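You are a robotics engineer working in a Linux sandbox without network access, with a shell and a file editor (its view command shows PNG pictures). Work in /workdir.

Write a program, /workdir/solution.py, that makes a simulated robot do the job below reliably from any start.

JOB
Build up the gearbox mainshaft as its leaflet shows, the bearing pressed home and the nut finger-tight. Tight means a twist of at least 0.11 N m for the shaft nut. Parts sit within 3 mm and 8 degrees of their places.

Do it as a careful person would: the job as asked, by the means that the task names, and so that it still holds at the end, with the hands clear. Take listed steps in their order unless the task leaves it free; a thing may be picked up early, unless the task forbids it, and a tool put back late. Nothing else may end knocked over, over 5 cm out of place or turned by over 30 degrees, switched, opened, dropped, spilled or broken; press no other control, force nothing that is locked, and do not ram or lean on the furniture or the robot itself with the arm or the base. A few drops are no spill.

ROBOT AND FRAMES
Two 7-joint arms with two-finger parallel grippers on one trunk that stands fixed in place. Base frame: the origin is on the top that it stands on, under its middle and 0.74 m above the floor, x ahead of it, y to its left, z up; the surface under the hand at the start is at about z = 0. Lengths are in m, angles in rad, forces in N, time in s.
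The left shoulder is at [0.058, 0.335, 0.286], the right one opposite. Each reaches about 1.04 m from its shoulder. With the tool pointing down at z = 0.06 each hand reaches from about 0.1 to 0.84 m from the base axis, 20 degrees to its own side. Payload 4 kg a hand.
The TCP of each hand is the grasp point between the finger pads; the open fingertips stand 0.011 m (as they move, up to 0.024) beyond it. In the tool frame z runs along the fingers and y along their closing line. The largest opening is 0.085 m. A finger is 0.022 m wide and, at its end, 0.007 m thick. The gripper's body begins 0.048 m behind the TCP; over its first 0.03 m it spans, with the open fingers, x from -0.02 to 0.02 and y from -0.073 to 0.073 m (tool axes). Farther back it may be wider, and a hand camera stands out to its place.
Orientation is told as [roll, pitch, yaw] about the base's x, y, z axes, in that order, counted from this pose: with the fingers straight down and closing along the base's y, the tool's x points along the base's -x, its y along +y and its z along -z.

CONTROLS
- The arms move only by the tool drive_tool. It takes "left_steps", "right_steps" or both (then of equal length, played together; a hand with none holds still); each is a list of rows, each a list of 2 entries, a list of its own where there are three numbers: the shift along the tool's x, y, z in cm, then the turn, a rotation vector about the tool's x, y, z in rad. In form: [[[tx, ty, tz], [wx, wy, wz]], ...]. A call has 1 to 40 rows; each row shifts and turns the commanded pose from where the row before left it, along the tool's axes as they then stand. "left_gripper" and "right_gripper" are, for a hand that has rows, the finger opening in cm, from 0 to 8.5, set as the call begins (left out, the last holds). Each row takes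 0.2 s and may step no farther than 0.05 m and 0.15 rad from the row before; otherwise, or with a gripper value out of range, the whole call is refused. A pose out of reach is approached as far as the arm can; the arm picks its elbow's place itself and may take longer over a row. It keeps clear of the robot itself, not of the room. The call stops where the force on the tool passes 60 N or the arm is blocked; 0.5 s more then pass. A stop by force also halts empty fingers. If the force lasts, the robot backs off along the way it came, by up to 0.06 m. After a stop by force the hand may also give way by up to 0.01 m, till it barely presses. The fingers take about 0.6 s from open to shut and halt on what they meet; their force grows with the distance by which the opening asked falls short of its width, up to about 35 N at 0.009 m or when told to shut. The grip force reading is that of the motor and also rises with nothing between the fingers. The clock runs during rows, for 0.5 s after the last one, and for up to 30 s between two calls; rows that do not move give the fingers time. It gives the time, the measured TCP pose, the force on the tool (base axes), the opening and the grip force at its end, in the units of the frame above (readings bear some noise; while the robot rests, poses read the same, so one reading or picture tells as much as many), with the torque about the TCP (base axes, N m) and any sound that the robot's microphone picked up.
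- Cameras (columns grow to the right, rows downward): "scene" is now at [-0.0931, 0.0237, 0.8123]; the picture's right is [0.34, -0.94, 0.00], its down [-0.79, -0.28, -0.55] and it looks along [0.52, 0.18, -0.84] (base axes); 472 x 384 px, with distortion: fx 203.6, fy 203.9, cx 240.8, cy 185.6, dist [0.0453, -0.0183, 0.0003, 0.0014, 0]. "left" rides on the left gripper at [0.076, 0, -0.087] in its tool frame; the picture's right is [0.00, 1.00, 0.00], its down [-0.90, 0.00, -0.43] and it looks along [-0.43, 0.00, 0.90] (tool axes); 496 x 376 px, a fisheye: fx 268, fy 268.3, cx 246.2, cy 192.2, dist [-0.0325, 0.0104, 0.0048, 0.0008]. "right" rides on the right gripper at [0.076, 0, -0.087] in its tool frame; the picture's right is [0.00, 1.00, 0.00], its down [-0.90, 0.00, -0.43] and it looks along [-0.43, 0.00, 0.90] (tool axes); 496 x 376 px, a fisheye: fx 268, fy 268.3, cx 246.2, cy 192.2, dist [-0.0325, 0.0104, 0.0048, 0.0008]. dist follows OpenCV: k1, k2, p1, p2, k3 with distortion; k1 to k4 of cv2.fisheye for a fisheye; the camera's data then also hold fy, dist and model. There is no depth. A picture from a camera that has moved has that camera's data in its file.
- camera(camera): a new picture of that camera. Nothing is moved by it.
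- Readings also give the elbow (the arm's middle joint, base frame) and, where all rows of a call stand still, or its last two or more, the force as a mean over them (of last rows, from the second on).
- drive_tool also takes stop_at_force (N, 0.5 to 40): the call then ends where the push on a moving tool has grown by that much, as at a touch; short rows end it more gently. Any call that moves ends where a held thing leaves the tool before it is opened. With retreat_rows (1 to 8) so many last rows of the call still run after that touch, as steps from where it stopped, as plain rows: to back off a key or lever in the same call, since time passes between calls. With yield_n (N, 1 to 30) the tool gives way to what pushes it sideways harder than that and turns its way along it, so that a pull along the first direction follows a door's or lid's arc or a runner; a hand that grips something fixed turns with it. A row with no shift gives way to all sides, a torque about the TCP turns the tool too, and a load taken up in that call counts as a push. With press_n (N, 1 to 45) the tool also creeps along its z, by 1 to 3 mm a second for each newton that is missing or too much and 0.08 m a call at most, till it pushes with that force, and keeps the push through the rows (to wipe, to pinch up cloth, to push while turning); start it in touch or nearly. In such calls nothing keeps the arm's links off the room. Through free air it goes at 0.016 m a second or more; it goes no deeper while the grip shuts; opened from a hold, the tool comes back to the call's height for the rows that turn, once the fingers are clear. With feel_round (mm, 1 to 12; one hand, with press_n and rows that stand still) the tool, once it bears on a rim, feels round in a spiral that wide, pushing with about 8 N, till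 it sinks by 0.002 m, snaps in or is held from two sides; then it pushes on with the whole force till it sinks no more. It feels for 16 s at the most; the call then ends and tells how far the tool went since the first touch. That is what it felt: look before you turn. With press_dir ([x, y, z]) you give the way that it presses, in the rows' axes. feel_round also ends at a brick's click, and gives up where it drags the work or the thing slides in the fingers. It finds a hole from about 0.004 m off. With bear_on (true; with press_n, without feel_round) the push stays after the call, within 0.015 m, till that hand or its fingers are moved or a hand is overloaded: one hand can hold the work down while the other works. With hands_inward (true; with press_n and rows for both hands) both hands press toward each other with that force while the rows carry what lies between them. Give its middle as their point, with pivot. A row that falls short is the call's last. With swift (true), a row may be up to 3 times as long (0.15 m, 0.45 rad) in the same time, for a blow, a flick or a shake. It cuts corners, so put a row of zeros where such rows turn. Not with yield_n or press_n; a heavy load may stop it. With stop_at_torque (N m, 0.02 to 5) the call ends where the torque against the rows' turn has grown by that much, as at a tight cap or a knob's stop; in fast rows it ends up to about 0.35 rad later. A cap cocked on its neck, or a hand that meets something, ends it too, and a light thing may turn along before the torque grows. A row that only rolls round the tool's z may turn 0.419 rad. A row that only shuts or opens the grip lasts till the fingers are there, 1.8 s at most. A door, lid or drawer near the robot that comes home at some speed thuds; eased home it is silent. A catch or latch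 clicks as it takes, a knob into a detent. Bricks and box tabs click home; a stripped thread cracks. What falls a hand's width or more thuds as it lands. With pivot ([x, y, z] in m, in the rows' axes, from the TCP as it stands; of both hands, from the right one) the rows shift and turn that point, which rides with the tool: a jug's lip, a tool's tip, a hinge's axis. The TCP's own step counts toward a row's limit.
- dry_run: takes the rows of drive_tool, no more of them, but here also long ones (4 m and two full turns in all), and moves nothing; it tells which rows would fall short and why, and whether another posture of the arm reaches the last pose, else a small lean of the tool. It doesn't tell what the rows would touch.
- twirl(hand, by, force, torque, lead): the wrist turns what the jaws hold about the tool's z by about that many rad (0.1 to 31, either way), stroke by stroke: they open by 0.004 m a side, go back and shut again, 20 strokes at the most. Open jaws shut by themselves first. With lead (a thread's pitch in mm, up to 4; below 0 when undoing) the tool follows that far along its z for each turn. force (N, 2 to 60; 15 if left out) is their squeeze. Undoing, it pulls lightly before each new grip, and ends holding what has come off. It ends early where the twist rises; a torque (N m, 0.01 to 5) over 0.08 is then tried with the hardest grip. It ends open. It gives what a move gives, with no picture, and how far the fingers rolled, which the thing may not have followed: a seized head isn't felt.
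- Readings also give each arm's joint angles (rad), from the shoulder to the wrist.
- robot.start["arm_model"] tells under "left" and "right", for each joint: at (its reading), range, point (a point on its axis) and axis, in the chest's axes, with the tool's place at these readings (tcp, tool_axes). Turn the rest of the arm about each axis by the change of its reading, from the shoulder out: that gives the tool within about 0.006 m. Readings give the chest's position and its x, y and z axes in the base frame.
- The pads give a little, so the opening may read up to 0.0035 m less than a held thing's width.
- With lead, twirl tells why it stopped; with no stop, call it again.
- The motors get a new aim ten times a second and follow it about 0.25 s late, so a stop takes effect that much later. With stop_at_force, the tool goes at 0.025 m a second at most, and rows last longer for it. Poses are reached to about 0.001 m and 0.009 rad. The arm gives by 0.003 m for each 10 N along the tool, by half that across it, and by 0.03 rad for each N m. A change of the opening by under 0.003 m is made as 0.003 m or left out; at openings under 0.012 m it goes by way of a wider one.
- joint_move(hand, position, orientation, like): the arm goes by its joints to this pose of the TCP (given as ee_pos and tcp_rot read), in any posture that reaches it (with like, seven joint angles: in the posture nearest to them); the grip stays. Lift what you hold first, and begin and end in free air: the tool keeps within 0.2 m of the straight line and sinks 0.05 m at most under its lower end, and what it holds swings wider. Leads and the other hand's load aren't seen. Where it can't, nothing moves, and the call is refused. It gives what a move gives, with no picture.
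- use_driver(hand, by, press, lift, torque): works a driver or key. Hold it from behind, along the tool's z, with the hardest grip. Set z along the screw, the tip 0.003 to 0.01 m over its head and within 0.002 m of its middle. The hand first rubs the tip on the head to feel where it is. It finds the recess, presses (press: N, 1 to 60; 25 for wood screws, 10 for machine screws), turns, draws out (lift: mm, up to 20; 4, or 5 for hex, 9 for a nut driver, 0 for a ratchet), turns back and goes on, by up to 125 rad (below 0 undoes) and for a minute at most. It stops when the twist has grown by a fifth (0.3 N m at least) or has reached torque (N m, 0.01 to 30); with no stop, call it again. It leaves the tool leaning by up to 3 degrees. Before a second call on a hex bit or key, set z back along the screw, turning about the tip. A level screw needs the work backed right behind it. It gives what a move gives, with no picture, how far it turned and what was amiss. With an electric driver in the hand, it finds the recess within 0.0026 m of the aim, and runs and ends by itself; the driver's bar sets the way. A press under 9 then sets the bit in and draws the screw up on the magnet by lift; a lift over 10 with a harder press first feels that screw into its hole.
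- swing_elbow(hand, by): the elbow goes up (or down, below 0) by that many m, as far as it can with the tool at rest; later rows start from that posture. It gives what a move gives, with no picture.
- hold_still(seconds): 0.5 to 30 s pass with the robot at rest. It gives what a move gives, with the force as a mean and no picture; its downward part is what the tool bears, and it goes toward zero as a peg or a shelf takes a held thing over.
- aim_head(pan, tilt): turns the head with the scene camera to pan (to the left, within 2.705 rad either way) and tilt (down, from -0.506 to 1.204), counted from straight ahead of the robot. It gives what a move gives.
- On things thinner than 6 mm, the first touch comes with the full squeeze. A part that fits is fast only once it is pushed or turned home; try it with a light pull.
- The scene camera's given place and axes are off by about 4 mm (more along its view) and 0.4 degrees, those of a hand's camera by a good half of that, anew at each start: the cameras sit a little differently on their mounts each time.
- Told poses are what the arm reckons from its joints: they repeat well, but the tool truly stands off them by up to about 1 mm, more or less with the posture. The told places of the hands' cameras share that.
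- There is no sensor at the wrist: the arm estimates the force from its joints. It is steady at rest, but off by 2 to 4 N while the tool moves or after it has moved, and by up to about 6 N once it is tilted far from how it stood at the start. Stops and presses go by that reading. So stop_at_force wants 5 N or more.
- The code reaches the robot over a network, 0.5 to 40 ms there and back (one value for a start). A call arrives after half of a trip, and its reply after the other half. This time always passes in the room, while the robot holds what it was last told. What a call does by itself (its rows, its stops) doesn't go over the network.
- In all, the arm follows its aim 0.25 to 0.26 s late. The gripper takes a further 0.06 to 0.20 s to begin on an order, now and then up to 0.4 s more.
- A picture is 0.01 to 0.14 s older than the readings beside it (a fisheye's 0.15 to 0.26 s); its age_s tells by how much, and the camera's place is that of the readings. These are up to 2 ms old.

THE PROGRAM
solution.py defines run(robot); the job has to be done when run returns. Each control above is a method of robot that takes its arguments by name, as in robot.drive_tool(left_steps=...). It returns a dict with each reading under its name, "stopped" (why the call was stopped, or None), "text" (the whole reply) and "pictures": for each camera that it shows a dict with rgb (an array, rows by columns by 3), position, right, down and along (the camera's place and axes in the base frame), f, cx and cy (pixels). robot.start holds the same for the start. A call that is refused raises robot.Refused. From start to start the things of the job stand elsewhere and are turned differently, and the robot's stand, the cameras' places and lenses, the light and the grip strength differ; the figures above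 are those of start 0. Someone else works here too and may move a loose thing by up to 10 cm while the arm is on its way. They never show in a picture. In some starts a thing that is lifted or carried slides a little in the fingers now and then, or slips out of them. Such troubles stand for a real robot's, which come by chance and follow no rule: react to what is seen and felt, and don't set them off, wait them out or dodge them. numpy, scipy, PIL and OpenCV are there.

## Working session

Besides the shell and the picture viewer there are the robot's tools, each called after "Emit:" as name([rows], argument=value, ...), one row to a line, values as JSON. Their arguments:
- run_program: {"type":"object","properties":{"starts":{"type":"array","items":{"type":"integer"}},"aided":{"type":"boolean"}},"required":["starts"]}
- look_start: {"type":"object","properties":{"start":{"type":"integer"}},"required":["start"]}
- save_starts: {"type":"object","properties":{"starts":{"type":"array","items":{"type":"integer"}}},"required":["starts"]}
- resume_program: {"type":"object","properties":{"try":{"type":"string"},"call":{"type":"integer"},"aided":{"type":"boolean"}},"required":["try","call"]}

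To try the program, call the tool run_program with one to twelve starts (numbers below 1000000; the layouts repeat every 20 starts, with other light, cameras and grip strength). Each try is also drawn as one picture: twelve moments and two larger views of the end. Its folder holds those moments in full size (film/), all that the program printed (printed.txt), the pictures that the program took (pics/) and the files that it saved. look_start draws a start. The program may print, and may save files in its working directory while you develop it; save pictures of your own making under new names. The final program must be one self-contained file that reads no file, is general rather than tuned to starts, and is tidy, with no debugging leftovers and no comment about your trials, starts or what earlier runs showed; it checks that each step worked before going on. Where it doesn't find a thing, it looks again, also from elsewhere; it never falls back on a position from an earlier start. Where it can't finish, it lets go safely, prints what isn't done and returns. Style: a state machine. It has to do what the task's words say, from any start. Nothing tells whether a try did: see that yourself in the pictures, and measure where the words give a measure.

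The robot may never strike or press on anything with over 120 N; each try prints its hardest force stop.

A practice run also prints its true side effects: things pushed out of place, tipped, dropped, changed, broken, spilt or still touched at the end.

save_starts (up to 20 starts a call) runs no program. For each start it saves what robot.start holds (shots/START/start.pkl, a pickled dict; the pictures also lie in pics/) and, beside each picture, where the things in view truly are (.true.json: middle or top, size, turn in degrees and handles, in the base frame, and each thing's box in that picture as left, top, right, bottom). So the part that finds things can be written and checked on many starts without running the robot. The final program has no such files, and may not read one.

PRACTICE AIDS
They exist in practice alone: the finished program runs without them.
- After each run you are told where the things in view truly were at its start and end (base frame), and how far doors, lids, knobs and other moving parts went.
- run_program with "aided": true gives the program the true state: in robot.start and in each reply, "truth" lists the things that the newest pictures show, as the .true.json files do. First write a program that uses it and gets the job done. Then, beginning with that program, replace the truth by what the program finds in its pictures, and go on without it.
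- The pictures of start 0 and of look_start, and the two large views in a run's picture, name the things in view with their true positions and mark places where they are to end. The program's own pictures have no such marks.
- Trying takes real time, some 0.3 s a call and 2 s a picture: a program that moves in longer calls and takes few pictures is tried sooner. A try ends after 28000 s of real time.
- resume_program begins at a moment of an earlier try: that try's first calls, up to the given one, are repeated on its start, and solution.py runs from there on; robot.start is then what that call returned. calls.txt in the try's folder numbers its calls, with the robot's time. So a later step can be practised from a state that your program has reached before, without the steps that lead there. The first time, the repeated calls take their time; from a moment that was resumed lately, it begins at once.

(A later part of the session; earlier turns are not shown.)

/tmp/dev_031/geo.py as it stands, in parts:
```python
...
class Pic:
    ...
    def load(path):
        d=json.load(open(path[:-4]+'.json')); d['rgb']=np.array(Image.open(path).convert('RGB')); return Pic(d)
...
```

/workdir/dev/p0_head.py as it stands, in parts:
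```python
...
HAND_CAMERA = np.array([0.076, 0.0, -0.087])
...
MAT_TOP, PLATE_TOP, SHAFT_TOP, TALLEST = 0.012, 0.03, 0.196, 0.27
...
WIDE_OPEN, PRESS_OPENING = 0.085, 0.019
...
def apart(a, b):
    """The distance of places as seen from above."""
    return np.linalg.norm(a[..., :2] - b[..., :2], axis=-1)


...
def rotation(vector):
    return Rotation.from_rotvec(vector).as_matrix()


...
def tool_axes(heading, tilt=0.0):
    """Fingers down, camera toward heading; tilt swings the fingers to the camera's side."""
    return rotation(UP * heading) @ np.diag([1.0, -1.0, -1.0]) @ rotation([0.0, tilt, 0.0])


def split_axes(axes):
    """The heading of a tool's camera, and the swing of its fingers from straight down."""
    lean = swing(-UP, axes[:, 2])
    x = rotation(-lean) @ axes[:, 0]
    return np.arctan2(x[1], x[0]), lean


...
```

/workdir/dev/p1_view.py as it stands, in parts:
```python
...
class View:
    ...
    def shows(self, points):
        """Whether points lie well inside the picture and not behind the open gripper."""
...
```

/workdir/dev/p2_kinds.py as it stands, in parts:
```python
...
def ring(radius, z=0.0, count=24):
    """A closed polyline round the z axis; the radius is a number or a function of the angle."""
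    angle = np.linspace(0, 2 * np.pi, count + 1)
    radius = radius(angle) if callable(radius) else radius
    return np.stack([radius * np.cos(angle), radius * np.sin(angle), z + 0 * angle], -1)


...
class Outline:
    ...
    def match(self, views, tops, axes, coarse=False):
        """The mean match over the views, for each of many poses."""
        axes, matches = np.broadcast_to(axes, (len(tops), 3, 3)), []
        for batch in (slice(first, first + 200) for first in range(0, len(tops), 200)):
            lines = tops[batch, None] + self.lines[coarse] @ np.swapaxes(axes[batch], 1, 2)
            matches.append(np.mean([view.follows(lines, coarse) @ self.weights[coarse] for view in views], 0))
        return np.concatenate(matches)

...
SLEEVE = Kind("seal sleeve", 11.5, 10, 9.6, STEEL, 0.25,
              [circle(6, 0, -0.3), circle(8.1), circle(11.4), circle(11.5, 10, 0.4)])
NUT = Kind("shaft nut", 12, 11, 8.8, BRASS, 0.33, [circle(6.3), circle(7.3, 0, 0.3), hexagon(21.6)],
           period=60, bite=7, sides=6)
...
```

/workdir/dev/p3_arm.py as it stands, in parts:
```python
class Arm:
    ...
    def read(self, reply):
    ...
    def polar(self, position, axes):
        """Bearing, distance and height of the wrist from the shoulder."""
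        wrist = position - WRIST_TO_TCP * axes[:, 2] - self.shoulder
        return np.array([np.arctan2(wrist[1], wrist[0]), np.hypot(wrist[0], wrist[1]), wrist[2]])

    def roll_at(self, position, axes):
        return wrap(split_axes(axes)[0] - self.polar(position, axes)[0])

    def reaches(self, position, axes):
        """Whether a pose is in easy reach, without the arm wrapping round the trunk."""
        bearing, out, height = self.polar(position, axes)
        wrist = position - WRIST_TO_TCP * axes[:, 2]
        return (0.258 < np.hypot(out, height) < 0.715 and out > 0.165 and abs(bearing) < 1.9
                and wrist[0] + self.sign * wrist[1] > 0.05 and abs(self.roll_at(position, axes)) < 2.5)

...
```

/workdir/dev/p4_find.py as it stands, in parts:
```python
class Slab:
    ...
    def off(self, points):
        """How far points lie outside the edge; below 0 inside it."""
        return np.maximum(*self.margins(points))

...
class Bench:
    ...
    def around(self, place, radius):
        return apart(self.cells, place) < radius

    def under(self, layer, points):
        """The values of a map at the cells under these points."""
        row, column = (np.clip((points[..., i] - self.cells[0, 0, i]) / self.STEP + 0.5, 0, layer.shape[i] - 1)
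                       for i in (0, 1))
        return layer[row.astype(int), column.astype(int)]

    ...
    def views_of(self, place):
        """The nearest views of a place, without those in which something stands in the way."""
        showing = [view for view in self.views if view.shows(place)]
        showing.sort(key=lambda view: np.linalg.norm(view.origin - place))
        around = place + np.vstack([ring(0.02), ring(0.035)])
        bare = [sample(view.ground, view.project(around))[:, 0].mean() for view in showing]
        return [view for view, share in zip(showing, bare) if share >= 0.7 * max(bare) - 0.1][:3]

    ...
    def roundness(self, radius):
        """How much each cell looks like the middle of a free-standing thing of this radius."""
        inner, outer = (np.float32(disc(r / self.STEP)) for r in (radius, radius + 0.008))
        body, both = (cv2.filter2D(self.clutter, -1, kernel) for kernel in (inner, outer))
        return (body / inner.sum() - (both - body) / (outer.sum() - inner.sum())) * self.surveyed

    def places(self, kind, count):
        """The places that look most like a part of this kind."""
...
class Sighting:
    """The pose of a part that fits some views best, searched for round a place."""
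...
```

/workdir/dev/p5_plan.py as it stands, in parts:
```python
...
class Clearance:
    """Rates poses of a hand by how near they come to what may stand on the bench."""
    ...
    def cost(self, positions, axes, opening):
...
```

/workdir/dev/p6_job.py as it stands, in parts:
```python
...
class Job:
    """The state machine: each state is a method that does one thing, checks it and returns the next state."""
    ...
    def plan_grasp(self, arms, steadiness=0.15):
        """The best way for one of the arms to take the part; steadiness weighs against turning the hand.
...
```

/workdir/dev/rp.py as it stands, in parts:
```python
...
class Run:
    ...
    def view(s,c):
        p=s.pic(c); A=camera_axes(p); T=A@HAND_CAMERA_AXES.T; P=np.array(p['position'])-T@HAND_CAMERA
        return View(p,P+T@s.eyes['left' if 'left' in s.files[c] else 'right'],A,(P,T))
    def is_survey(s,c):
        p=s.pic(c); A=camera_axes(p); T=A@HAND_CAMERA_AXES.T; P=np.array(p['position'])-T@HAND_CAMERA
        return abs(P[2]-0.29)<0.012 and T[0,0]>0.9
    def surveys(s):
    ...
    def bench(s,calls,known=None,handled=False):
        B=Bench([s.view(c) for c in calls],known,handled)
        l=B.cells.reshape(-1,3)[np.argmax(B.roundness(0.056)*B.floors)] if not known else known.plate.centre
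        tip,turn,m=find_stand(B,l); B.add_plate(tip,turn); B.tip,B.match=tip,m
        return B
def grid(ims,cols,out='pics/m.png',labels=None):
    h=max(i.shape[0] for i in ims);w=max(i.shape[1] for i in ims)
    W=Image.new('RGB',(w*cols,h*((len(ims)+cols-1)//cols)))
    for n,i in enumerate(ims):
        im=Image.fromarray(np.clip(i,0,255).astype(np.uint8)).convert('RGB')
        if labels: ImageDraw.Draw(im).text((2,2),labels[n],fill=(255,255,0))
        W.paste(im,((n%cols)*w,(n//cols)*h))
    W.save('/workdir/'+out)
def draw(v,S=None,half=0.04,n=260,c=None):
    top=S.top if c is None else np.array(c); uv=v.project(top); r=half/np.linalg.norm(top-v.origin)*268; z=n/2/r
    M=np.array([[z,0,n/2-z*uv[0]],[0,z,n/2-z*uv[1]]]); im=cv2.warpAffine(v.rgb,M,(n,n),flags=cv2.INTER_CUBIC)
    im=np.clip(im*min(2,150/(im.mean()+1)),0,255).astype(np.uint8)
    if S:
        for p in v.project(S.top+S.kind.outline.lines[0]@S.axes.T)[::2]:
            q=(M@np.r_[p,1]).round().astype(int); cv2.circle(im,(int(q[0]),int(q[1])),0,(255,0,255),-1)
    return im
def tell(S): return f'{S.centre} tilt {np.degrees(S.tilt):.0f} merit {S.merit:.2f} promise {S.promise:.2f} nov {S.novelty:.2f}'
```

```bash
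cd /workdir/dev; ls ../shots | head -3; cat > r2.py <<'EOF'
from rp import *
R=Run('050_start321'); SV=R.surveys(); print(SV)
B0=R.bench(SV[0]); print(B0.mat.centre,B0.mat.half,B0.tip)
true=np.array([0.533,0.027,0.006]); ims=[]; lab=[]
for n,calls in enumerate(SV[:4]):
    B=B0 if n==0 else R.bench(calls,B0)
    print('survey',n, 'mat off',B.mat.off(true),'height',B.under(B.heights,true),'clutter',B.under(B.clutter,true),'round',B.under(B.roundness(0.012),true))
    P=B.places(NUT,18)
    S=[Sighting(NUT,B.views_of(p),B,p,0.008) for p in P if B.views_of(p) and apart(p,B.tip)>0.035]
    for s in sorted(S,key=lambda s:-s.promise)[:7]: print('  ',tell(s),'err',round(1000*apart(s.centre,true)))
    V=B.views_of(true*[1,1,2])
    if V:
        s=Sighting(NUT,V,B,true,0.008); print('  TRUE',tell(s), 'rank',[round(1000*apart(p,true)) for p in P])
        for v in V: ims.append(draw(v,s)); lab.append(str(n))
for c in R.calls:
    v=R.view(c)
    if c>SV[1][0]-60 and not R.is_survey(c) and v.shows(true):
        s=Sighting(NUT,[v],B0,true,0.012); print(c,v.origin,tell(s)); ims.append(draw(v,s)); lab.append(str(c))
grid(ims[:24],6,labels=lab[:24])
EOF
export OMP_NUM_THREADS=1; time python3 r2.py; cp ../pics/m.png ../pics/m321.png
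```

```text
0
1
10
[[8, 10, 12, 14, 16, 18, 24, 26], [579, 581, 583, 585, 587, 589, 595, 597], [606, 608, 611, 613, 615, 617, 619, 621], [641, 643, 645, 647, 649, 651, 654, 656], [665, 667, 670, 672, 674, 676, 678, 680], [696, 698, 700, 702, 704, 706, 712, 714], [730, 732, 734, 736, 738, 740, 746, 748], [761, 763, 765, 767, 769, 771, 777, 779], [788, 790, 793, 795, 797, 799, 801, 803], [809, 811, 813, 815, 817, 819, 822, 824], [841, 843, 845, 847, 849, 851, 857, 859], [865, 867, 870, 872, 874, 876, 878, 880], [886, 888, 890, 892, 894, 896, 899, 901], [912, 914, 916, 918, 920, 922, 928, 930]]
[0.255 0.251 0.   ] [0.27 0.14] [0.266 0.254 0.196]
survey 0 mat off 0.13800000000000007 height 0.034 clutter 1.0 round 0.24154237
   [0.335 0.341 0.016] tilt 0 merit 0.35 promise 0.35 nov 0.00 err 371
   [0.316 0.641 0.009] tilt 17 merit 0.21 promise 0.21 nov 0.00 err 652
   [0.255 0.64  0.007] tilt 0 merit 0.20 promise 0.20 nov 0.00 err 673
   [0.193 0.641 0.01 ] tilt 14 merit 0.15 promise 0.15 nov 0.00 err 702
   [0.195 0.694 0.011] tilt 19 merit 0.19 promise 0.12 nov 0.00 err 748
   [0.149 0.365 0.018] tilt 0 merit 0.11 promise 0.11 nov 0.00 err 512
   [0.314 0.684 0.004] tilt 0 merit 0.15 promise 0.11 nov 0.00 err 692
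  TRUE [0.533 0.027 0.004] tilt 0 merit 0.26 promise 0.26 nov 0.00 rank [372, 513, 182, 175, 490, 437, 435, 653, 702, 247, 675, 750, 716, 304, 692, 259, 595, 356]
survey 1 mat off 0.13800006103515627 height 0.022 clutter 1.0 round 0.24802643
   [0.532 0.027 0.005] tilt 0 merit 0.24 promise 0.24 nov 0.00 err 1
   [0.195 0.641 0.012] tilt 29 merit 0.23 promise 0.23 nov 0.00 err 701
   [0.316 0.64  0.01 ] tilt 21 merit 0.22 promise 0.22 nov 0.00 err 650
   [0.253 0.642 0.013] tilt 36 merit 0.15 promise 0.15 nov 0.00 err 676
   [0.316 0.693 0.01 ] tilt 16 merit 0.21 promise 0.14 nov 0.00 err 700
   [ 0.192 -0.073  0.011] tilt 41 merit 0.11 promise 0.11 nov 0.00 err 356
   [0.194 0.693 0.01 ] tilt 21 merit 0.17 promise 0.10 nov 0.00 err 747
  TRUE [0.532 0.027 0.005] tilt 0 merit 0.25 promise 0.25 nov 0.00 rank [182, 175, 491, 433, 651, 702, 702, 748, 353, 674, 723, 484, 578, 719, 663, 1, 805, 274]
survey 2 mat off 0.13800006103515627 height 0.022 clutter 1.0 round 0.1954227
   [-0.035  0.038  0.014] tilt 53 merit 0.05 promise 0.40 nov 0.88 err 568
   [-0.021  0.378  0.011] tilt 90 merit -0.08 promise 0.32 nov 1.00 err 656
   [0.256 0.643 0.004] tilt 0 merit 0.30 promise 0.30 nov 0.00 err 675
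   [0.533 0.027 0.004] tilt 0 merit 0.23 promise 0.23 nov 0.00 err 0
   [0.315 0.629 0.008] tilt 14 merit 0.19 promise 0.22 nov 0.08 err 640
   [0.195 0.642 0.01 ] tilt 17 merit 0.18 promise 0.18 nov 0.00 err 702
   [ 0.316 -0.183  0.011] tilt 69 merit 0.22 promise 0.18 nov 0.00 err 302
  TRUE [0.533 0.027 0.004] tilt 0 merit 0.23 promise 0.23 nov 0.00 rank [493, 182, 434, 175, 655, 705, 642, 441, 575, 357, 751, 569, 306, 595, 720, 1, 483, 675]
survey 3 mat off 0.13800006103515627 height 0.022 clutter 1.0 round 0.2140688
   [ 0.313 -0.03   0.015] tilt 42 merit 0.23 promise 0.39 nov 0.40 err 227
   [0.315 0.641 0.008] tilt 20 merit 0.23 promise 0.23 nov 0.00 err 652
   [0.195 0.64  0.01 ] tilt 23 merit 0.23 promise 0.23 nov 0.00 err 700
   [0.596 0.564 0.013] tilt 90 merit -0.09 promise 0.16 nov 1.00 err 541
   [0.315 0.692 0.011] tilt 23 merit 0.21 promise 0.15 nov 0.00 err 699
   [0.253 0.638 0.013] tilt 31 merit 0.14 promise 0.14 nov 0.00 err 673
   [0.195 0.693 0.011] tilt 21 merit 0.19 promise 0.12 nov 0.00 err 747
  TRUE [0.533 0.027 0.004] tilt 0 merit 0.14 promise 0.14 nov 0.00 rank [539, 182, 175, 434, 552, 492, 700, 701, 651, 747, 483, 806, 353, 225, 673, 440, 721, 577]
577 [0.537 0.031 0.155] [0.534 0.028 0.005] tilt 0 merit 0.13 promise 0.13 nov 0.00
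724 [0.363 0.008 0.168] [0.534 0.028 0.006] tilt 0 merit 0.39 promise 0.39 nov 0.00
real	0m55.531s
user	0m55.119s
sys	0m0.873s
```

View /workdir/pics/m321.png

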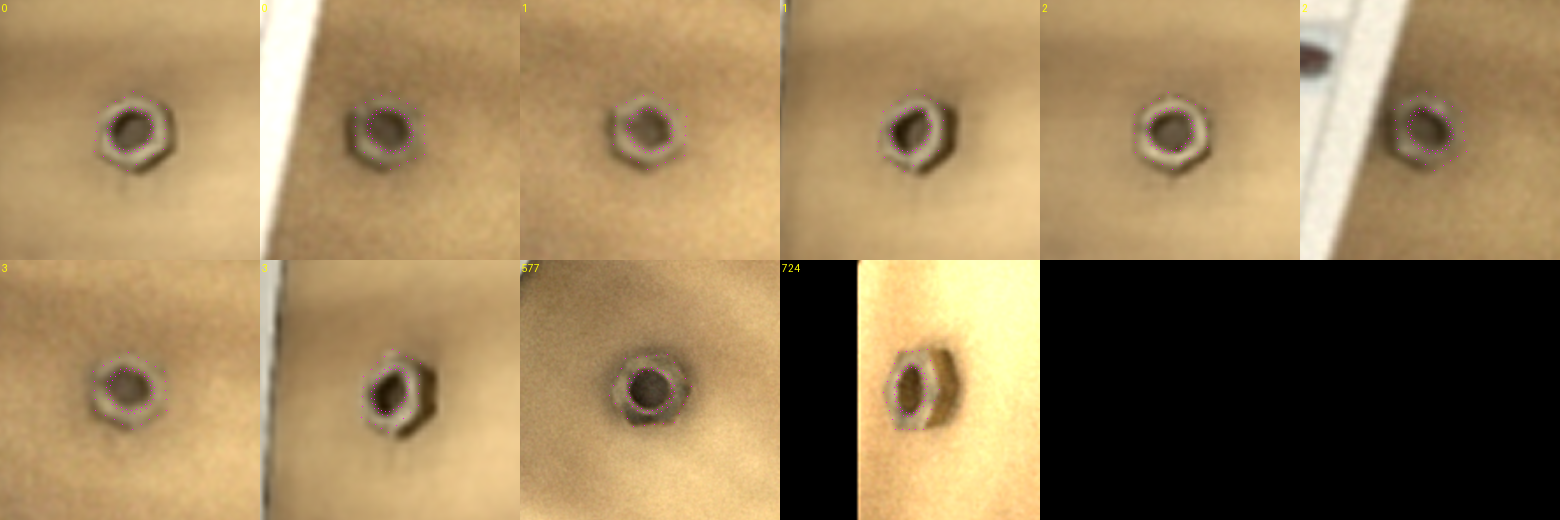

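View /workdir/runs/050_start322/film.png

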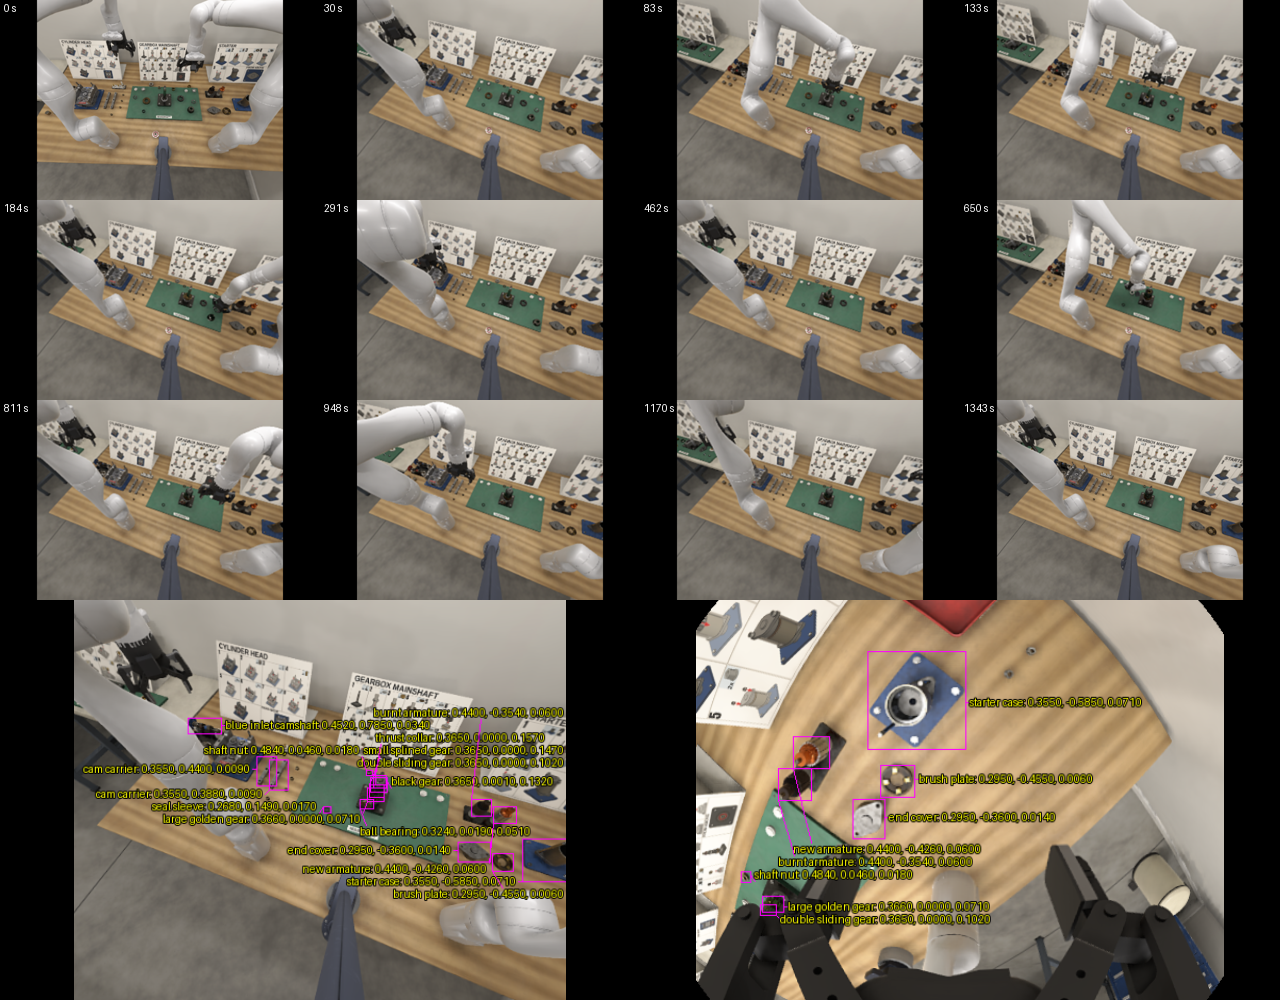

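```bash
cd /workdir/dev; cat > r3.py <<'EOF'
from rp import *
R=Run('050_start322'); SV=R.surveys(); print(SV)
true=np.array([0.324,0.019,0.051]); ims=[]; lab=[]
s=[x for x in SV if x[0]>400][0]
for c in s+[c for c in R.calls if c>s[-1] and not R.is_survey(c)]:
    v=R.view(c)
    if v.shows(true): ims.append(draw(v,None,0.06,220,true)); lab.append(f'{c} {v.origin.round(2)}')
grid(ims[:18],6,labels=lab[:18])
EOF
export OMP_NUM_THREADS=1; python3 r3.py; cp ../pics/m.png ../pics/m322.png
cat >> rp.py <<'EOF'
class Fake:
    class Refused(Exception): pass
    def __init__(s,n=0): s.start=pickle.load(open(f'/workdir/shots/{n}/start.pkl','rb'))
    def dry_run(s,**k): return {'text':''}
def fake_job(B,step,side=0):
    J=Job(Fake()); J.bench=J.known=B; J.shaft=B.tip; J.mat=B.mat.centre; J.step=step; J.arm=J.arms[side]; J.park=lambda arm:None
    return J
EOF
cat > r4.py <<'EOF'
from rp import *
R=Run('050_start320'); SV=R.surveys(); B=R.bench(SV[0]); true=np.array([0.217,0.224,0.017])
for p in ([0.245,0.312],[0.25,0.152],[0.368,0.401],[0.381,0.065],[0.454,0.229]):
    e=B.around(np.array(p),0.03)&(B.heights<TALLEST); B.heights[e]=0; B.clutter[e]=0
J=fake_job(B,11); J.part=part=Sighting(SLEEVE,B.views_of(true),B,true,0.008); print(tell(part))
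g=J.plan_grasp(J.arms); print(J.arm.side,g.position,split_axes(g.axes))
clearance, plans = Clearance(B, J.shaft), []
for heading, tilt, distance in product(np.arange(24) * np.pi / 12, (0.0, 0.25, 0.5), (0.14, 0.17, 0.21, 0.27, 0.36)):
    for lean in ((0.0, 0.0, 0.0), *ring(0.3, count=4)[1:]):
        axes = rotation(lean) @ tool_axes(heading, tilt)
        position = part.top + distance * (rotation(lean))[:, 2] - axes @ HAND_CAMERA
        effort = (40 * distance ** 2 + 4 * tilt + 8 * np.linalg.norm(lean) + 0.2 * np.linalg.norm(axes - g.axes) + 9 * (axes[2, 2] > -0.6))
        plans.append((position, axes, effort,heading,tilt,distance,lean))
P,A,E=[np.array([p[i] for p in plans]) for i in range(3)]; C=clearance.cost(P,A,WIDE_OPEN); n=0
for i in np.argsort(E+C):
    if J.arm.reaches(P[i],A[i]):
        print(P[i],np.round(plans[i][3:6],2),np.round(plans[i][6],1),round(E[i],2),round(C[i],2),J.arm.polar(P[i],A[i]),round(J.arm.roll_at(P[i],A[i]),2)); n+=1
        if n>25: break
v=R.view(399); print(v.tool[0],split_axes(v.tool[1]))
grid([np.dstack([B.heights/TALLEST*255]*3)[::-1,::-1]],1)
EOF
python3 r4.py
```

```text
[[8, 10, 12, 14, 17, 19, 21, 23], [164, 166, 168, 170, 173, 175, 177, 179], [220, 222, 224, 226, 229, 231, 233, 235], [508, 510, 512, 514, 517, 519, 521, 523], [540, 542, 544, 546, 549, 551, 553, 555], [583, 585, 587, 589, 592, 594, 596, 598], [618, 620, 622, 624, 627, 629, 631, 633], [653, 655, 657, 659, 662, 664, 666, 668], [697, 699, 701, 703, 706, 708, 710, 712], [737, 739, 741, 743, 746, 748, 750, 752], [778, 780, 782, 784, 787, 789, 791, 793], [816, 818, 820, 822, 826, 828, 830, 832]]
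[0.214 0.225 0.016] tilt 0 merit 0.21 promise 0.21 nov 0.00
left [0.217 0.227 0.04 ] (np.float64(-2.617993877991495), array([-0.2  ,  0.346,  0.   ]))
[0.214 0.149 0.074] [1.57 0.   0.14] [0. 0. 0.] 1.28 0.0 [-0.874  0.243  0.097] 2.45
[0.28  0.263 0.104] [3.67 0.   0.17] [0. 0. 0.] 1.27 0.03 [-0.315  0.233  0.127] -2.3
[0.214 0.149 0.104] [1.57 0.   0.17] [0. 0. 0.] 1.65 0.0 [-0.874  0.243  0.127] 2.45
[0.194 0.152 0.104] [1.31 0.   0.17] [0. 0. 0.] 1.68 0.0 [-0.933  0.228  0.127] 2.24
[0.28  0.263 0.144] [3.67 0.   0.21] [0. 0. 0.] 1.88 0.0 [-0.315  0.233  0.167] -2.3
[0.252 0.291 0.144] [4.19 0.   0.21] [0. 0. 0.] 1.95 0.0 [-0.225  0.199  0.167] -1.87
[0.268 0.279 0.144] [3.93 0.   0.21] [0. 0. 0.] 1.9 0.25 [-0.263  0.217  0.167] -2.09
[0.214 0.149 0.144] [1.57 0.   0.21] [0. 0. 0.] 2.26 0.0 [-0.874  0.243  0.167] 2.45
[0.194 0.152 0.144] [1.31 0.   0.21] [0. 0. 0.] 2.29 0.0 [-0.933  0.228  0.167] 2.24
[0.251 0.262 0.088] [3.93 0.25 0.17] [0. 0. 0.] 2.24 0.05 [-0.078  0.247  0.101] -2.28
[0.201 0.175 0.058] [1.31 0.25 0.14] [0. 0. 0.] 2.31 0.0 [-1.09   0.264  0.071] 2.4
[0.176 0.159 0.144] [1.05 0.   0.21] [0. 0. 0.] 2.31 0.0 [-0.982  0.212  0.167] 2.03
[0.201 0.175 0.088] [1.31 0.25 0.17] [0. 0. 0.] 2.68 0.0 [-1.09   0.264  0.101] 2.4
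[0.188 0.18  0.088] [1.05 0.25 0.17] [0. 0. 0.] 2.7 0.0 [-1.18   0.239  0.101] 2.23
[0.259 0.251 0.128] [3.67 0.25 0.21] [0. 0. 0.] 2.81 0.0 [-0.17   0.271  0.141] -2.45
[0.251 0.262 0.128] [3.93 0.25 0.21] [0. 0. 0.] 2.85 0.01 [-0.078  0.247  0.141] -2.28
[0.24  0.27  0.128] [4.19 0.25 0.21] [0. 0. 0.] 2.92 0.0 [0.006 0.22  0.141] -2.1
[0.259 0.251 0.088] [3.67 0.25 0.17] [0. 0. 0.] 2.2 0.8 [-0.17   0.271  0.101] -2.45
[0.28  0.263 0.204] [3.67 0.   0.27] [0. 0. 0.] 3.03 0.0 [-0.315  0.233  0.227] -2.3
[0.268 0.279 0.204] [3.93 0.   0.27] [0. 0. 0.] 3.05 0.0 [-0.263  0.217  0.227] -2.09
[0.252 0.291 0.204] [4.19 0.   0.27] [0. 0. 0.] 3.1 0.0 [-0.225  0.199  0.227] -1.87
[0.234 0.298 0.204] [4.45 0.   0.27] [0. 0. 0.] 3.16 0.0 [-0.206  0.179  0.227] -1.63
[0.232 0.243 0.078] [3.93 0.5  0.17] [0. 0. 0.] 3.23 0.0 [0.044 0.278 0.063] -2.4
[0.201 0.175 0.128] [1.31 0.25 0.21] [0. 0. 0.] 3.29 0.0 [-1.09   0.264  0.141] 2.4
[0.208 0.201 0.048] [1.31 0.5  0.14] [0. 0. 0.] 3.31 0.0 [-1.191  0.299  0.033] 2.5
[0.188 0.18  0.128] [1.05 0.25 0.21] [0. 0. 0.] 3.31 0.0 [-1.18   0.239  0.141] 2.23
[0.234 0.202 0.219] (np.float64(2.8725737123320676), array([ 0.02 , -0.265,  0.   ]))
```

View /workdir/pics/m322.png

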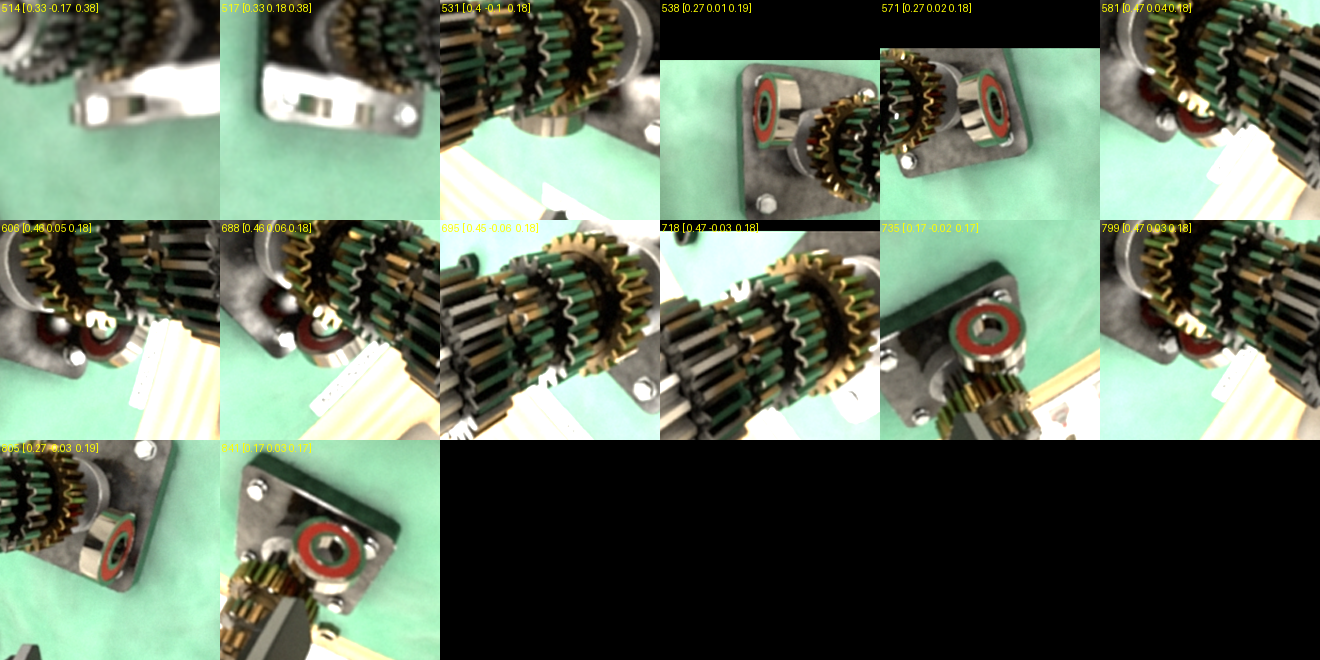

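```bash
cd /workdir; sed -n 385,442p runs/050_start320/calls.txt | awk '{printf "%s %s %s; ", $1,$2,$4}'; echo; cd dev; cat > r5.py <<'EOF'
from rp import *
R=Run('050_start320')
for c in R.calls:
    if c>=390 and not R.is_survey(c):
        v=R.view(c); h,l=split_axes(v.tool[1]); print(c,R.files[c].split('_')[-1],v.origin,v.tool[0],round(h,2),l, 'shows',v.shows(np.array([0.217,0.224,0.017])))
EOF
OMP_NUM_THREADS=1 python3 r5.py
```

```text
385 528.1 drive_tool; 386 529.4 drive_tool; 387 529.5 dry_run; 388 531.2 drive_tool; 389 531.2 camera; 390 543.8 drive_tool; 391 543.9 dry_run; 392 544.1 dry_run; 393 549.5 drive_tool; 394 549.5 camera; 395 556.8 drive_tool; 396 556.8 dry_run; 397 557.1 dry_run; 398 564.9 drive_tool; 399 564.9 camera; 400 572.3 drive_tool; 401 572.3 camera; 402 574.8 drive_tool; 403 574.8 camera; 404 577.6 drive_tool; 405 577.6 camera; 406 580.0 drive_tool; 407 580.0 camera; 408 582.7 drive_tool; 409 582.7 camera; 410 585.1 drive_tool; 411 585.1 camera; 412 591.0 drive_tool; 413 593.4 drive_tool; 414 593.4 camera; 415 595.9 drive_tool; 416 595.9 camera; 417 611.8 drive_tool; 418 611.8 dry_run; 419 612.1 dry_run; 420 619.0 drive_tool; 421 619.1 camera; 422 620.0 dry_run; 423 620.0 dry_run; 424 622.8 drive_tool; 425 624.0 drive_tool; 426 624.0 camera; 427 624.2 dry_run; 428 625.4 drive_tool; 429 626.5 drive_tool; 430 627.8 drive_tool; 431 629.0 drive_tool; 432 630.1 drive_tool; 433 631.4 drive_tool; 434 633.0 drive_tool; 435 633.1 dry_run; 436 633.4 dry_run; 437 635.2 drive_tool; 438 637.5 drive_tool; 439 639.0 drive_tool; 440 639.1 camera; 441 640.3 dry_run; 442 640.6 dry_run; 
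394 right.png [0.27  0.218 0.158] [0.218 0.167 0.073] 0.79 [-0.003  0.004  0.   ] shows True
399 left.png [0.143 0.222 0.285] [0.234 0.202 0.219] 2.87 [ 0.02  -0.265  0.   ] shows True
421 left.png [0.23  0.293 0.192] [0.284 0.345 0.105] -2.36 [ 0.002 -0.001  0.   ] shows False
426 left.png [0.228 0.134 0.128] [0.23  0.245 0.098] -1.56 [ 0.601 -0.009  0.   ] shows True
440 left.png [0.235 0.29  0.194] [0.289 0.341 0.107] -2.36 [-0.003 -0.002  0.   ] shows False
449 left.png [0.384 0.685 0.144] [0.36  0.595 0.077] 1.05 [-0.349 -0.195  0.   ] shows False
471 left.png [0.233 0.29  0.193] [0.25  0.218 0.105] 1.83 [ 0.005  0.001 -0.   ] shows True
479 left.png [0.228 0.133 0.129] [0.23  0.243 0.098] -1.56 [ 0.595 -0.012  0.   ] shows True
495 left.png [0.324 0.289 0.21 ] [0.285 0.226 0.123] 1.05 [-0.     0.004  0.   ] shows True
499 left.png [0.49  0.588 0.15 ] [0.439 0.642 0.063] -0.78 [-0.001 -0.001  0.   ] shows False
521 left.png [0.404 0.315 0.164] [0.332 0.336 0.077] -0.25 [ 0.003 -0.002  0.   ] shows False
546 left.png [0.23  0.292 0.195] [0.284 0.344 0.108] -2.36 [ 0.001 -0.001  0.   ] shows False
551 left.png [0.229 0.135 0.127] [0.23  0.245 0.097] -1.54 [ 0.597 -0.013  0.   ] shows True
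566 left.png [0.459 0.431 0.162] [0.461 0.506 0.075] -1.57 [ 0.002  0.004 -0.   ] shows False
589 left.png [0.23  0.294 0.193] [0.284 0.345 0.106] -2.35 [-0.002  0.001  0.   ] shows False
594 left.png [0.229 0.135 0.128] [0.231 0.245 0.097] -1.57 [ 0.595 -0.002  0.   ] shows True
609 left.png [0.452 0.085 0.161] [0.389 0.123 0.074] -0.52 [ 0.     0.003 -0.   ] shows False
613 left.png [0.458 0.48  0.164] [0.393 0.445 0.077] 0.52 [-0.002 -0.003  0.   ] shows False
639 left.png [0.232 0.302 0.191] [0.286 0.353 0.104] -2.36 [ 0.005  0.004 -0.   ] shows False
644 left.png [0.227 0.134 0.128] [0.229 0.244 0.097] -1.56 [ 0.595 -0.026  0.   ] shows True
659 left.png [ 0.29  -0.078  0.181] [ 0.218 -0.096  0.094] 0.26 [-0.002 -0.001  0.   ] shows False
668 left.png [0.321 0.69  0.143] [0.342 0.598 0.078] 2.09 [-0.345  0.174  0.   ] shows False
690 left.png [0.231 0.294 0.191] [0.285 0.345 0.104] -2.36 [ 0.001  0.001 -0.   ] shows False
695 left.png [0.232 0.158 0.157] [0.234 0.26  0.105] -1.6 [ 0.4    0.041 -0.   ] shows True
710 left.png [0.4   0.324 0.165] [0.329 0.345 0.078] -0.26 [ 0.007 -0.003  0.   ] shows False
732 left.png [0.23  0.304 0.194] [0.283 0.355 0.107] -2.36 [ 0.001  0.001 -0.   ] shows False
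754 left.png [0.229 0.306 0.19 ] [0.283 0.358 0.103] -2.35 [ 0.006  0.001 -0.   ] shows False
759 left.png [0.235 0.16  0.156] [0.236 0.262 0.104] -1.6 [ 0.395  0.054 -0.   ] shows True
775 left.png [0.376 0.698 0.179] [0.342 0.641 0.085] 0.82 [-0.039 -0.206  0.   ] shows False
779 left.png [0.461 0.014 0.164] [0.514 0.065 0.077] -2.36 [ 0.    -0.001  0.   ] shows False
801 left.png [0.481 0.674 0.151] [0.416 0.638 0.064] 0.53 [-0.006 -0.002  0.   ] shows False
806 right.png [ 0.415 -0.193  0.278] [ 0.346 -0.173  0.192] -0.26 [-0.002 -0.003  0.   ] shows False
```

```bash
cd /workdir; nproc; ls runs/*/log.pkl | wc -l; cat runs/0{3,4}*/debug.txt | grep -A1 "look merit" | grep -v '^--' > /tmp/looks.txt; python3 - <<'EOF'
import re,glob,collections,numpy as np
rows=[]
for f in sorted(glob.glob('/workdir/runs/0[234]*/debug.txt')):
    L=open(f).read().split('\n'); kind=None
    for i,l in enumerate(L):
        m=re.match(r'\[(\d+) ([a-z ]+)\] (\w+)',l)
        if m: kind=m[2]; state=m[3]
        if 'look merit' in l and state=='inspect':
            m=re.search(r'merit (\S+) \[(.*?)\] tilt (\d+) err \[(.*?)\] true tilt (\S+)',l)
            if not m: continue
            err=np.linalg.norm([float(x) for x in m[4].split()]); rej='SETBACK' in L[i+1]
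            rows.append((kind,float(m[1]),int(m[3]),err,rej,f.split('/')[-2],m[2],m[5]))
print(len(rows))
for k in sorted({r[0] for r in rows}):
    T=[r for r in rows if r[0]==k and r[3]<6]; F=[r for r in rows if r[0]==k and r[3]>15]
    print(k,'true',len(T),'rejected',[(r[1],r[2]) for r in T if r[4]])
    print('    false',len(F),'pcts',np.percentile([r[1] for r in F],[10,50,75,90]).round(2) if F else '', 'accepted',[(r[1],r[2]) for r in F if not r[4]][:14])
EOF
cat dev/t_under.py | head -30; grep -v SLID runs/049_start314/debug.txt | grep -n "9 thrust" | head -12
```

```text
2
152


class Fake:
    pass


def run(robot):
    job = Job(robot); JOB[0] = job
    try:
        job.find_mat(); NOW['state'] = 'survey0'; job.survey()
        truth = {}
        for e in LOG:
            for t in e['truth']: truth[t['name'], tuple(np.round(t['centre'], 2))] = t
        KN = {k.name: k for k in KINDS}
        for t in truth.values():
            k = KN.get(t['name'])
            if k not in (GOLDEN, BLACK, DOUBLE, SMALL, SLEEVE, NUT) or t['tilt'] > 3: continue
            c = np.array(t['centre']); top = c + UP * k.height / 2
            part = Fake(); part.kind, part.centre = k, c
            cl = Clearance(job.bench, job.shaft, part); plans = []
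            for h in np.radians(t['yaw']) + np.arange(6) * np.pi / 3:
                ax = tool_axes(h); p = top - UP * k.bite + ax @ [0, 0, -fingertip(k.grip)]
                cost = sum(cl.cost((p - d * ax[:, 2])[None], ax[None], k.opening)[0] for d in (0, 0.03, 0.06))
                plans += [(cost + 0.5 * (a is not job.arm), a, [(p - 0.06 * ax[:, 2], ax), (p, ax)]) for a in job.arms]
            plan = job.first_playable(cl, [p[1:] for p in sorted(plans, key=lambda p: p[0]) if p[0] < 6])
            if not plan: print('skip', k.name); continue
            arm, (hov, g) = plan; other = job.arms[arm is job.arms[0]]; s = arm.sign
            job.travel(cl, *hov, opening=k.opening); arm.move(*g, 0.01); arm.wait(opening=0.0); arm.move(*hov, 0.02)
            pose = (np.array([0.33, 0.06 * s, 0.33]), tool_axes(-s * np.pi / 2, 1.5))
            ok = arm.drive(arm.route(pose[0] + [0, 0.1 * s, 0], tool_axes(-s * np.pi / 2), 0.3)) and arm.move(*pose)
302:[9 thrust collar] choose t=742 real=627 pic=97 mem=404
304:[9 thrust collar] inspect t=742 real=632 pic=97 mem=404
309:[9 thrust collar] choose t=749 real=637 pic=98 mem=404
310:[9 thrust collar] inspect t=749 real=637 pic=98 mem=404
315:[9 thrust collar] survey t=755 real=641 pic=99 mem=404
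317:[9 thrust collar] choose t=785 real=660 pic=107 mem=409
319:[9 thrust collar] inspect t=785 real=664 pic=107 mem=409
323:[9 thrust collar] approach t=803 real=671 pic=108 mem=409
328:[9 thrust collar] inspect t=806 real=673 pic=109 mem=409
331:[9 thrust collar] choose t=806 real=673 pic=109 mem=409
332:[9 thrust collar] inspect t=806 real=673 pic=109 mem=409
335:[9 thrust collar] choose t=806 real=673 pic=109 mem=409Traceback (most recent call last):
  File "<stdin>", line 8, in <module>
NameError: name 'state' is not defined
```

```bash
cd /workdir; cat > /tmp/lk.py <<'EOF'
import re,glob,collections,numpy as np
rows=[]
for f in sorted(glob.glob('/workdir/runs/0[2345]*/debug.txt')):
    L=open(f).read().split('\n'); kind=state=None
    for i,l in enumerate(L):
        m=re.match(r'\[(\d+) ([a-z ]+)\] (\w+)',l)
        if m: kind=m[2]; state=m[3]
        if 'look merit' in l and state=='inspect':
            m=re.search(r'merit (\S+) \[(.*?)\] tilt (\d+) err \[(.*?)\] true tilt (\S+)',l)
            if not m: continue
            err=np.linalg.norm([float(x) for x in m[4].split()]); rej='SETBACK' in L[i+1]
            rows.append((kind,float(m[1]),int(m[3]),err,rej,f.split('/')[-2],m[2],m[5]))
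print(len(rows))
for k in sorted({r[0] for r in rows}):
    T=[r for r in rows if r[0]==k and r[3]<6]; F=[r for r in rows if r[0]==k and r[3]>15]
    print(k,'true',len(T),'rejected',[(r[1],r[2]) for r in T if r[4]])
    print('    false',len(F),'pcts',np.percentile([r[1] for r in F],[10,50,75,90]).round(2) if F else '', 'accepted',[(r[1],r[2]) for r in F if not r[4]][:14])
EOF
python3 /tmp/lk.py; grep -v SLID runs/049_start314/debug.txt | sed -n 296,345p | cut -c1-170
```

```text
2185
ball bearing true 77 rejected []
    false 0 pcts  accepted []
black gear true 63 rejected []
    false 0 pcts  accepted []
bronze bush true 254 rejected [(0.06, 10), (0.03, 0), (-0.01, 0), (-0.08, 23), (-0.13, 27), (0.13, 90), (0.15, 91)]
    false 63 pcts [-0.28  0.01  0.11  0.24] accepted [(0.15, 0), (0.13, 0), (0.07, 0), (0.13, 0), (0.07, 56), (0.07, 0), (0.24, 49), (0.26, 27)]
double sliding gear true 282 rejected [(-0.02, 104), (-0.03, 104)]
    false 247 pcts [-0.59 -0.06  0.    0.12] accepted [(0.01, 104), (0.06, 101), (-0.03, 105), (-0.02, 107), (0.05, 109), (0.42, 0), (0.04, 103), (0.0, 104), (0.03, 104), (-0.02, 104), (0.09, 105), (0.02, 104)]
large golden gear true 82 rejected []
    false 5 pcts [-0.71 -0.09  0.08  0.4 ] accepted [(0.61, 0)]
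seal sleeve true 89 rejected [(0.45, 0), (0.4, 0), (0.38, 0), (0.33, 0), (0.34, 0)]
    false 63 pcts [-0.33  0.01  0.12  0.23] accepted [(0.14, 86), (0.25, 90)]
shaft nut true 440 rejected [(0.02, 90), (0.18, 88), (0.32, 0), (0.13, 90), (0.29, 0), (0.33, 88), (0.33, 92), (0.32, 88), (0.27, 93), (0.3, 88), (0.28, 92), (0.26, 89), (0.24, 89), (0.26, 88), (0.28, 90), (0.26, 90), (0.23, 90), (0.15, 88)]
    false 108 pcts [-0.33  0.1   0.22  0.29] accepted [(0.36, 34), (0.37, 34), (0.35, 36), (0.35, 38), (0.37, 36), (0.34, 36), (0.19, 90), (0.18, 90), (0.33, 37), (0.33, 38)]
small splined gear true 88 rejected []
    false 3 pcts [-0.73  0.04  0.04  0.05] accepted []
thrust collar true 272 rejected []
    false 33 pcts [-0.74  0.16  0.2   0.23] accepted [(0.19, 43), (0.16, 49), (0.14, 67)]
[8 small splined gear] thread t=731 real=617 pic=96 mem=404
     foot at 141.0 of 140.0 nudge [0. 0. 0.] 0.0
[8 small splined gear] release t=739 real=624 pic=96 mem=404
[8 small splined gear] check t=740 real=625 pic=96 mem=404
     seat 0.4 ('TRUE foot', 0.14, 'OK', 0, -32.0)
[8 small splined gear] next_step t=742 real=627 pic=97 mem=404
[9 thrust collar] choose t=742 real=627 pic=97 mem=404
     candidates [0.28, 0.27, 0.25, 0.24, 0.16]
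[9 thrust collar] inspect t=742 real=632 pic=97 mem=404
     grasp left [0.358 0.424 0.038] heading 0.0 tilt 0.0  lean 0.0 cost 3.3
     from [0.284 0.444 0.073] cost 0.0 effort 0.858
     look merit 0.22 [0.362 0.421 0.019] tilt 35 err [129.4 143.  -16.7] true tilt 169
     SETBACK something else lies there
[9 thrust collar] choose t=749 real=637 pic=98 mem=404
[9 thrust collar] inspect t=749 real=637 pic=98 mem=404
     grasp left [0.359 0.078 0.042] heading -0.26 tilt 0.0  lean 0.0 cost 3.3
     from [0.286 0.097 0.077] cost 0.0 effort 0.784
     look merit 0.25 [0.359 0.079 0.023] tilt 36 err [  94.  -171.1  -37.8] true tilt 0
     SETBACK something else lies there
[9 thrust collar] survey t=755 real=641 pic=99 mem=404
     stand [0.266 0.25  0.196] 0.003 0.541 [0.256 0.25  0.   ] [0.139 0.27 ]
[9 thrust collar] choose t=785 real=660 pic=107 mem=409
     candidates [(0.04, 1.0), 0.4, 0.32, (0.04, 0.6), 0.27]
[9 thrust collar] inspect t=785 real=664 pic=107 mem=409
     grasp left [0.131 0.205 0.037] heading -1.57 tilt -0.4  lean 0.4 cost 9.3
     from [0.205 0.227 0.199] cost 0.0 effort 3.272
     look merit 0.19 [0.128 0.209 0.024] tilt 43 err [-104.6  -68.7  -12.1] true tilt 169
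[9 thrust collar] approach t=803 real=671 pic=108 mem=409
     grasp left [0.143 0.207 0.043] heading -3.05 tilt -0.4  lean 0.37 cost 21.9
     hover merit 0.09 [0.131 0.208 0.029] tilt 43 err [-101.9  -69.5   -7.4] true tilt 169
     none playable 0
     SETBACK out of this hand's reach
[9 thrust collar] inspect t=806 real=673 pic=109 mem=409
     none playable 0
     SETBACK out of reach
[9 thrust collar] choose t=806 real=673 pic=109 mem=409
[9 thrust collar] inspect t=806 real=673 pic=109 mem=409
     none playable 0
     SETBACK out of reach
[9 thrust collar] choose t=806 real=673 pic=109 mem=409
[9 thrust collar] inspect t=806 real=673 pic=109 mem=409
     grasp left [0.358 0.012 0.037] heading 3.14 tilt 0.0  lean 0.0 cost 3.3
     from [0.434 0.012 0.072] cost 0.0 effort 0.784
     look merit 0.17 [0.358 0.016 0.024] tilt 41 err [  93.2 -233.7  -36.8] true tilt 0
     SETBACK something else lies there
[9 thrust collar] survey t=812 real=678 pic=110 mem=409
     stand [0.266 0.251 0.196] -0.022 0.452 [0.255 0.25  0.   ] [0.14  0.269]
[9 thrust collar] choose t=842 real=704 pic=118 mem=424
     candidates [(0.05, 1.0), (0.07, 1.0), 0.27, 0.19, 0.17]
[9 thrust collar] inspect t=842 real=707 pic=118 mem=424
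```

```bash
cd /workdir/dev; mkdir -p bak050; cp p?_*.py bak050/; cat ed.py; grep -n "handled\|doubted\|doubts" p*.py t_*.py | cut -c1-190; grep -n "def inspect" -A36 p6_job.py
```

```text
def sub(f,*pairs):
    p=open(f).read()
    for a,b in pairs:
        assert p.count(a)==1,(f,p.count(a),a)
        p=p.replace(a,b)
    open(f,'w').write(p)
def between(f,a,b,new):
    p=open(f).read(); i=p.index(a); j=p.index(b,i) if b else len(p); open(f,'w').write(p[:i]+new+p[j:])
p4_find.py:41:    def __init__(self, views, known, handled=False):
p4_find.py:56:            self.novelty[known.plate.off(self.cells) < 0] = 0.25 * handled
p6_job.py:19:        self.candidates, self.doubted, self.barred, self.taken_from = {}, [], [], np.full(2, np.inf)
p6_job.py:20:        self.handled = self.felt_home = self.jogged = False
p6_job.py:136:        bench = Bench(views, self.known, self.handled)
p6_job.py:164:    def doubts(self, part):
p6_job.py:166:        return [weight for place, weight in self.doubted if apart(part.centre, place) < 0.007]
p6_job.py:175:            if self.handled and kind.radius < 0.02:
p6_job.py:177:            self.candidates[kind].sort(key=lambda part: part.promise - sum(self.doubts(part)))  #DBG
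p6_job.py:181:        self.candidates[kind].sort(key=lambda part: part.promise - sum(self.doubts(part)))
p6_job.py:187:        self.doubted.append((self.part.centre, weight))
p6_job.py:190:        return self.setback(why, self.survey if outdated or len(self.doubted) % 3 == 2 else self.choose)
p6_job.py:194:        if self.doubts(self.part):
p6_job.py:196:        self.doubted.append((self.part.centre, 0.2))
p6_job.py:228:            weight = np.clip(2.5 * shortfall + 0.07 * len(self.doubts(part)), 0.05, 0.35)
p6_job.py:238:        looks = len(self.doubts(part))
p6_job.py:332:        self.known, self.taken_from, self.handled, self.bumps = self.bench, self.part.centre, True, 0
p6_job.py:599:        self.step, self.setbacks, self.doubted, self.barred, self.handled = self.step + 1, 0, [], [], False
t_flip.py:24:            self.rounds -= 1; self.setbacks = 0; self.doubted = []
t_mix.py:43:        self.step, self.setbacks, self.doubted, self.handled = self.todo.pop(0), 0, [], False
t_mix.py:65:        arm.wait(4, opening=hold.kind.opening); self.hold = None; MODE['lay'] = False; MODE['ends'] = not plate; self.setbacks = 0; self.doubted = []
t_throw.py:22:        self.step, self.setbacks, self.doubted, self.handled = self.todo.pop(0), 0, [], False
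t_throw.py:42:        arm.wait(4, opening=hold.kind.opening); self.hold = None; MODE['lay'] = False; self.setbacks = 0; self.doubted = []
199:    def inspect(self):
200-        """Looks straight at the part's face from nearby, with the hand that is to take it."""
201-        part, grasp = self.part, self.plan_grasp(self.arms)
202-        if not grasp:
203-            return self.reject("out of reach")
204-        clearance, plans = Clearance(self.bench, self.shaft), []
205-        frame = rotation(swing(UP, part.axes[:, 2]) * min(1.0, 0.4 / (part.tilt + 1e-9)) * (not part.lying))
206-        distances = 0.14, 0.17, 0.21, 0.27, 0.36
207-        for heading, tilt, distance in product(np.arange(24) * np.pi / 12, (0.0, 0.25, 0.5), distances):
208-            for lean in ((0.0, 0.0, 0.0), *ring(0.3, count=4)[1:]):
209-                axes = frame @ rotation(lean) @ tool_axes(heading, tilt)
210-                position = part.top + distance * (frame @ rotation(lean))[:, 2] - axes @ HAND_CAMERA
211-                effort = (40 * distance ** 2 + 4 * tilt + 8 * np.linalg.norm(lean)
212-                          + 0.2 * np.linalg.norm(axes - grasp.axes) + 9 * (axes[2, 2] > -0.6))
213-                plans.append((position, axes, effort))
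214-        positions, axes, efforts = map(np.array, zip(*plans))
215-        costs = clearance.cost(positions, axes, WIDE_OPEN)
216-        plan = self.first_playable(clearance, ((self.arm, [(positions[i], axes[i])], i)
217-                                               for i in np.argsort(efforts + costs) if costs[i] < 5))
218-        if plan: say("from", positions[plan[2]], "cost", costs[plan[2]], "effort", efforts[plan[2]])  #DBG
219-        if not plan or not self.travel(clearance, *plan[1][0], opening=WIDE_OPEN):
220-            return self.reject("no way to look at it")
221-        view = self.arm.look()
222-        self.bench.carve(view)
223-        seen = self.sight([view], part.centre, 0.012)
224-        say("look", *against_truth(seen))  #DBG
225-        shortfall = self.shortfall(seen)
226-        if shortfall > 0:
227-            gone = sample(view.ground, view.project(part.centre + ring(0.8 * self.kind.radius)))[:, 0].mean() > 0.7
228-            weight = np.clip(2.5 * shortfall + 0.07 * len(self.doubts(part)), 0.05, 0.35)
229-            return self.reject("has been moved" if gone else "something else lies there", weight, gone)
230-        self.part = seen
231-        return self.approach
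232-
233-    def shortfall(self, part):
234-        """How much merit a close look lacks: outright, or against a part of about that size that is due later.
235-
```

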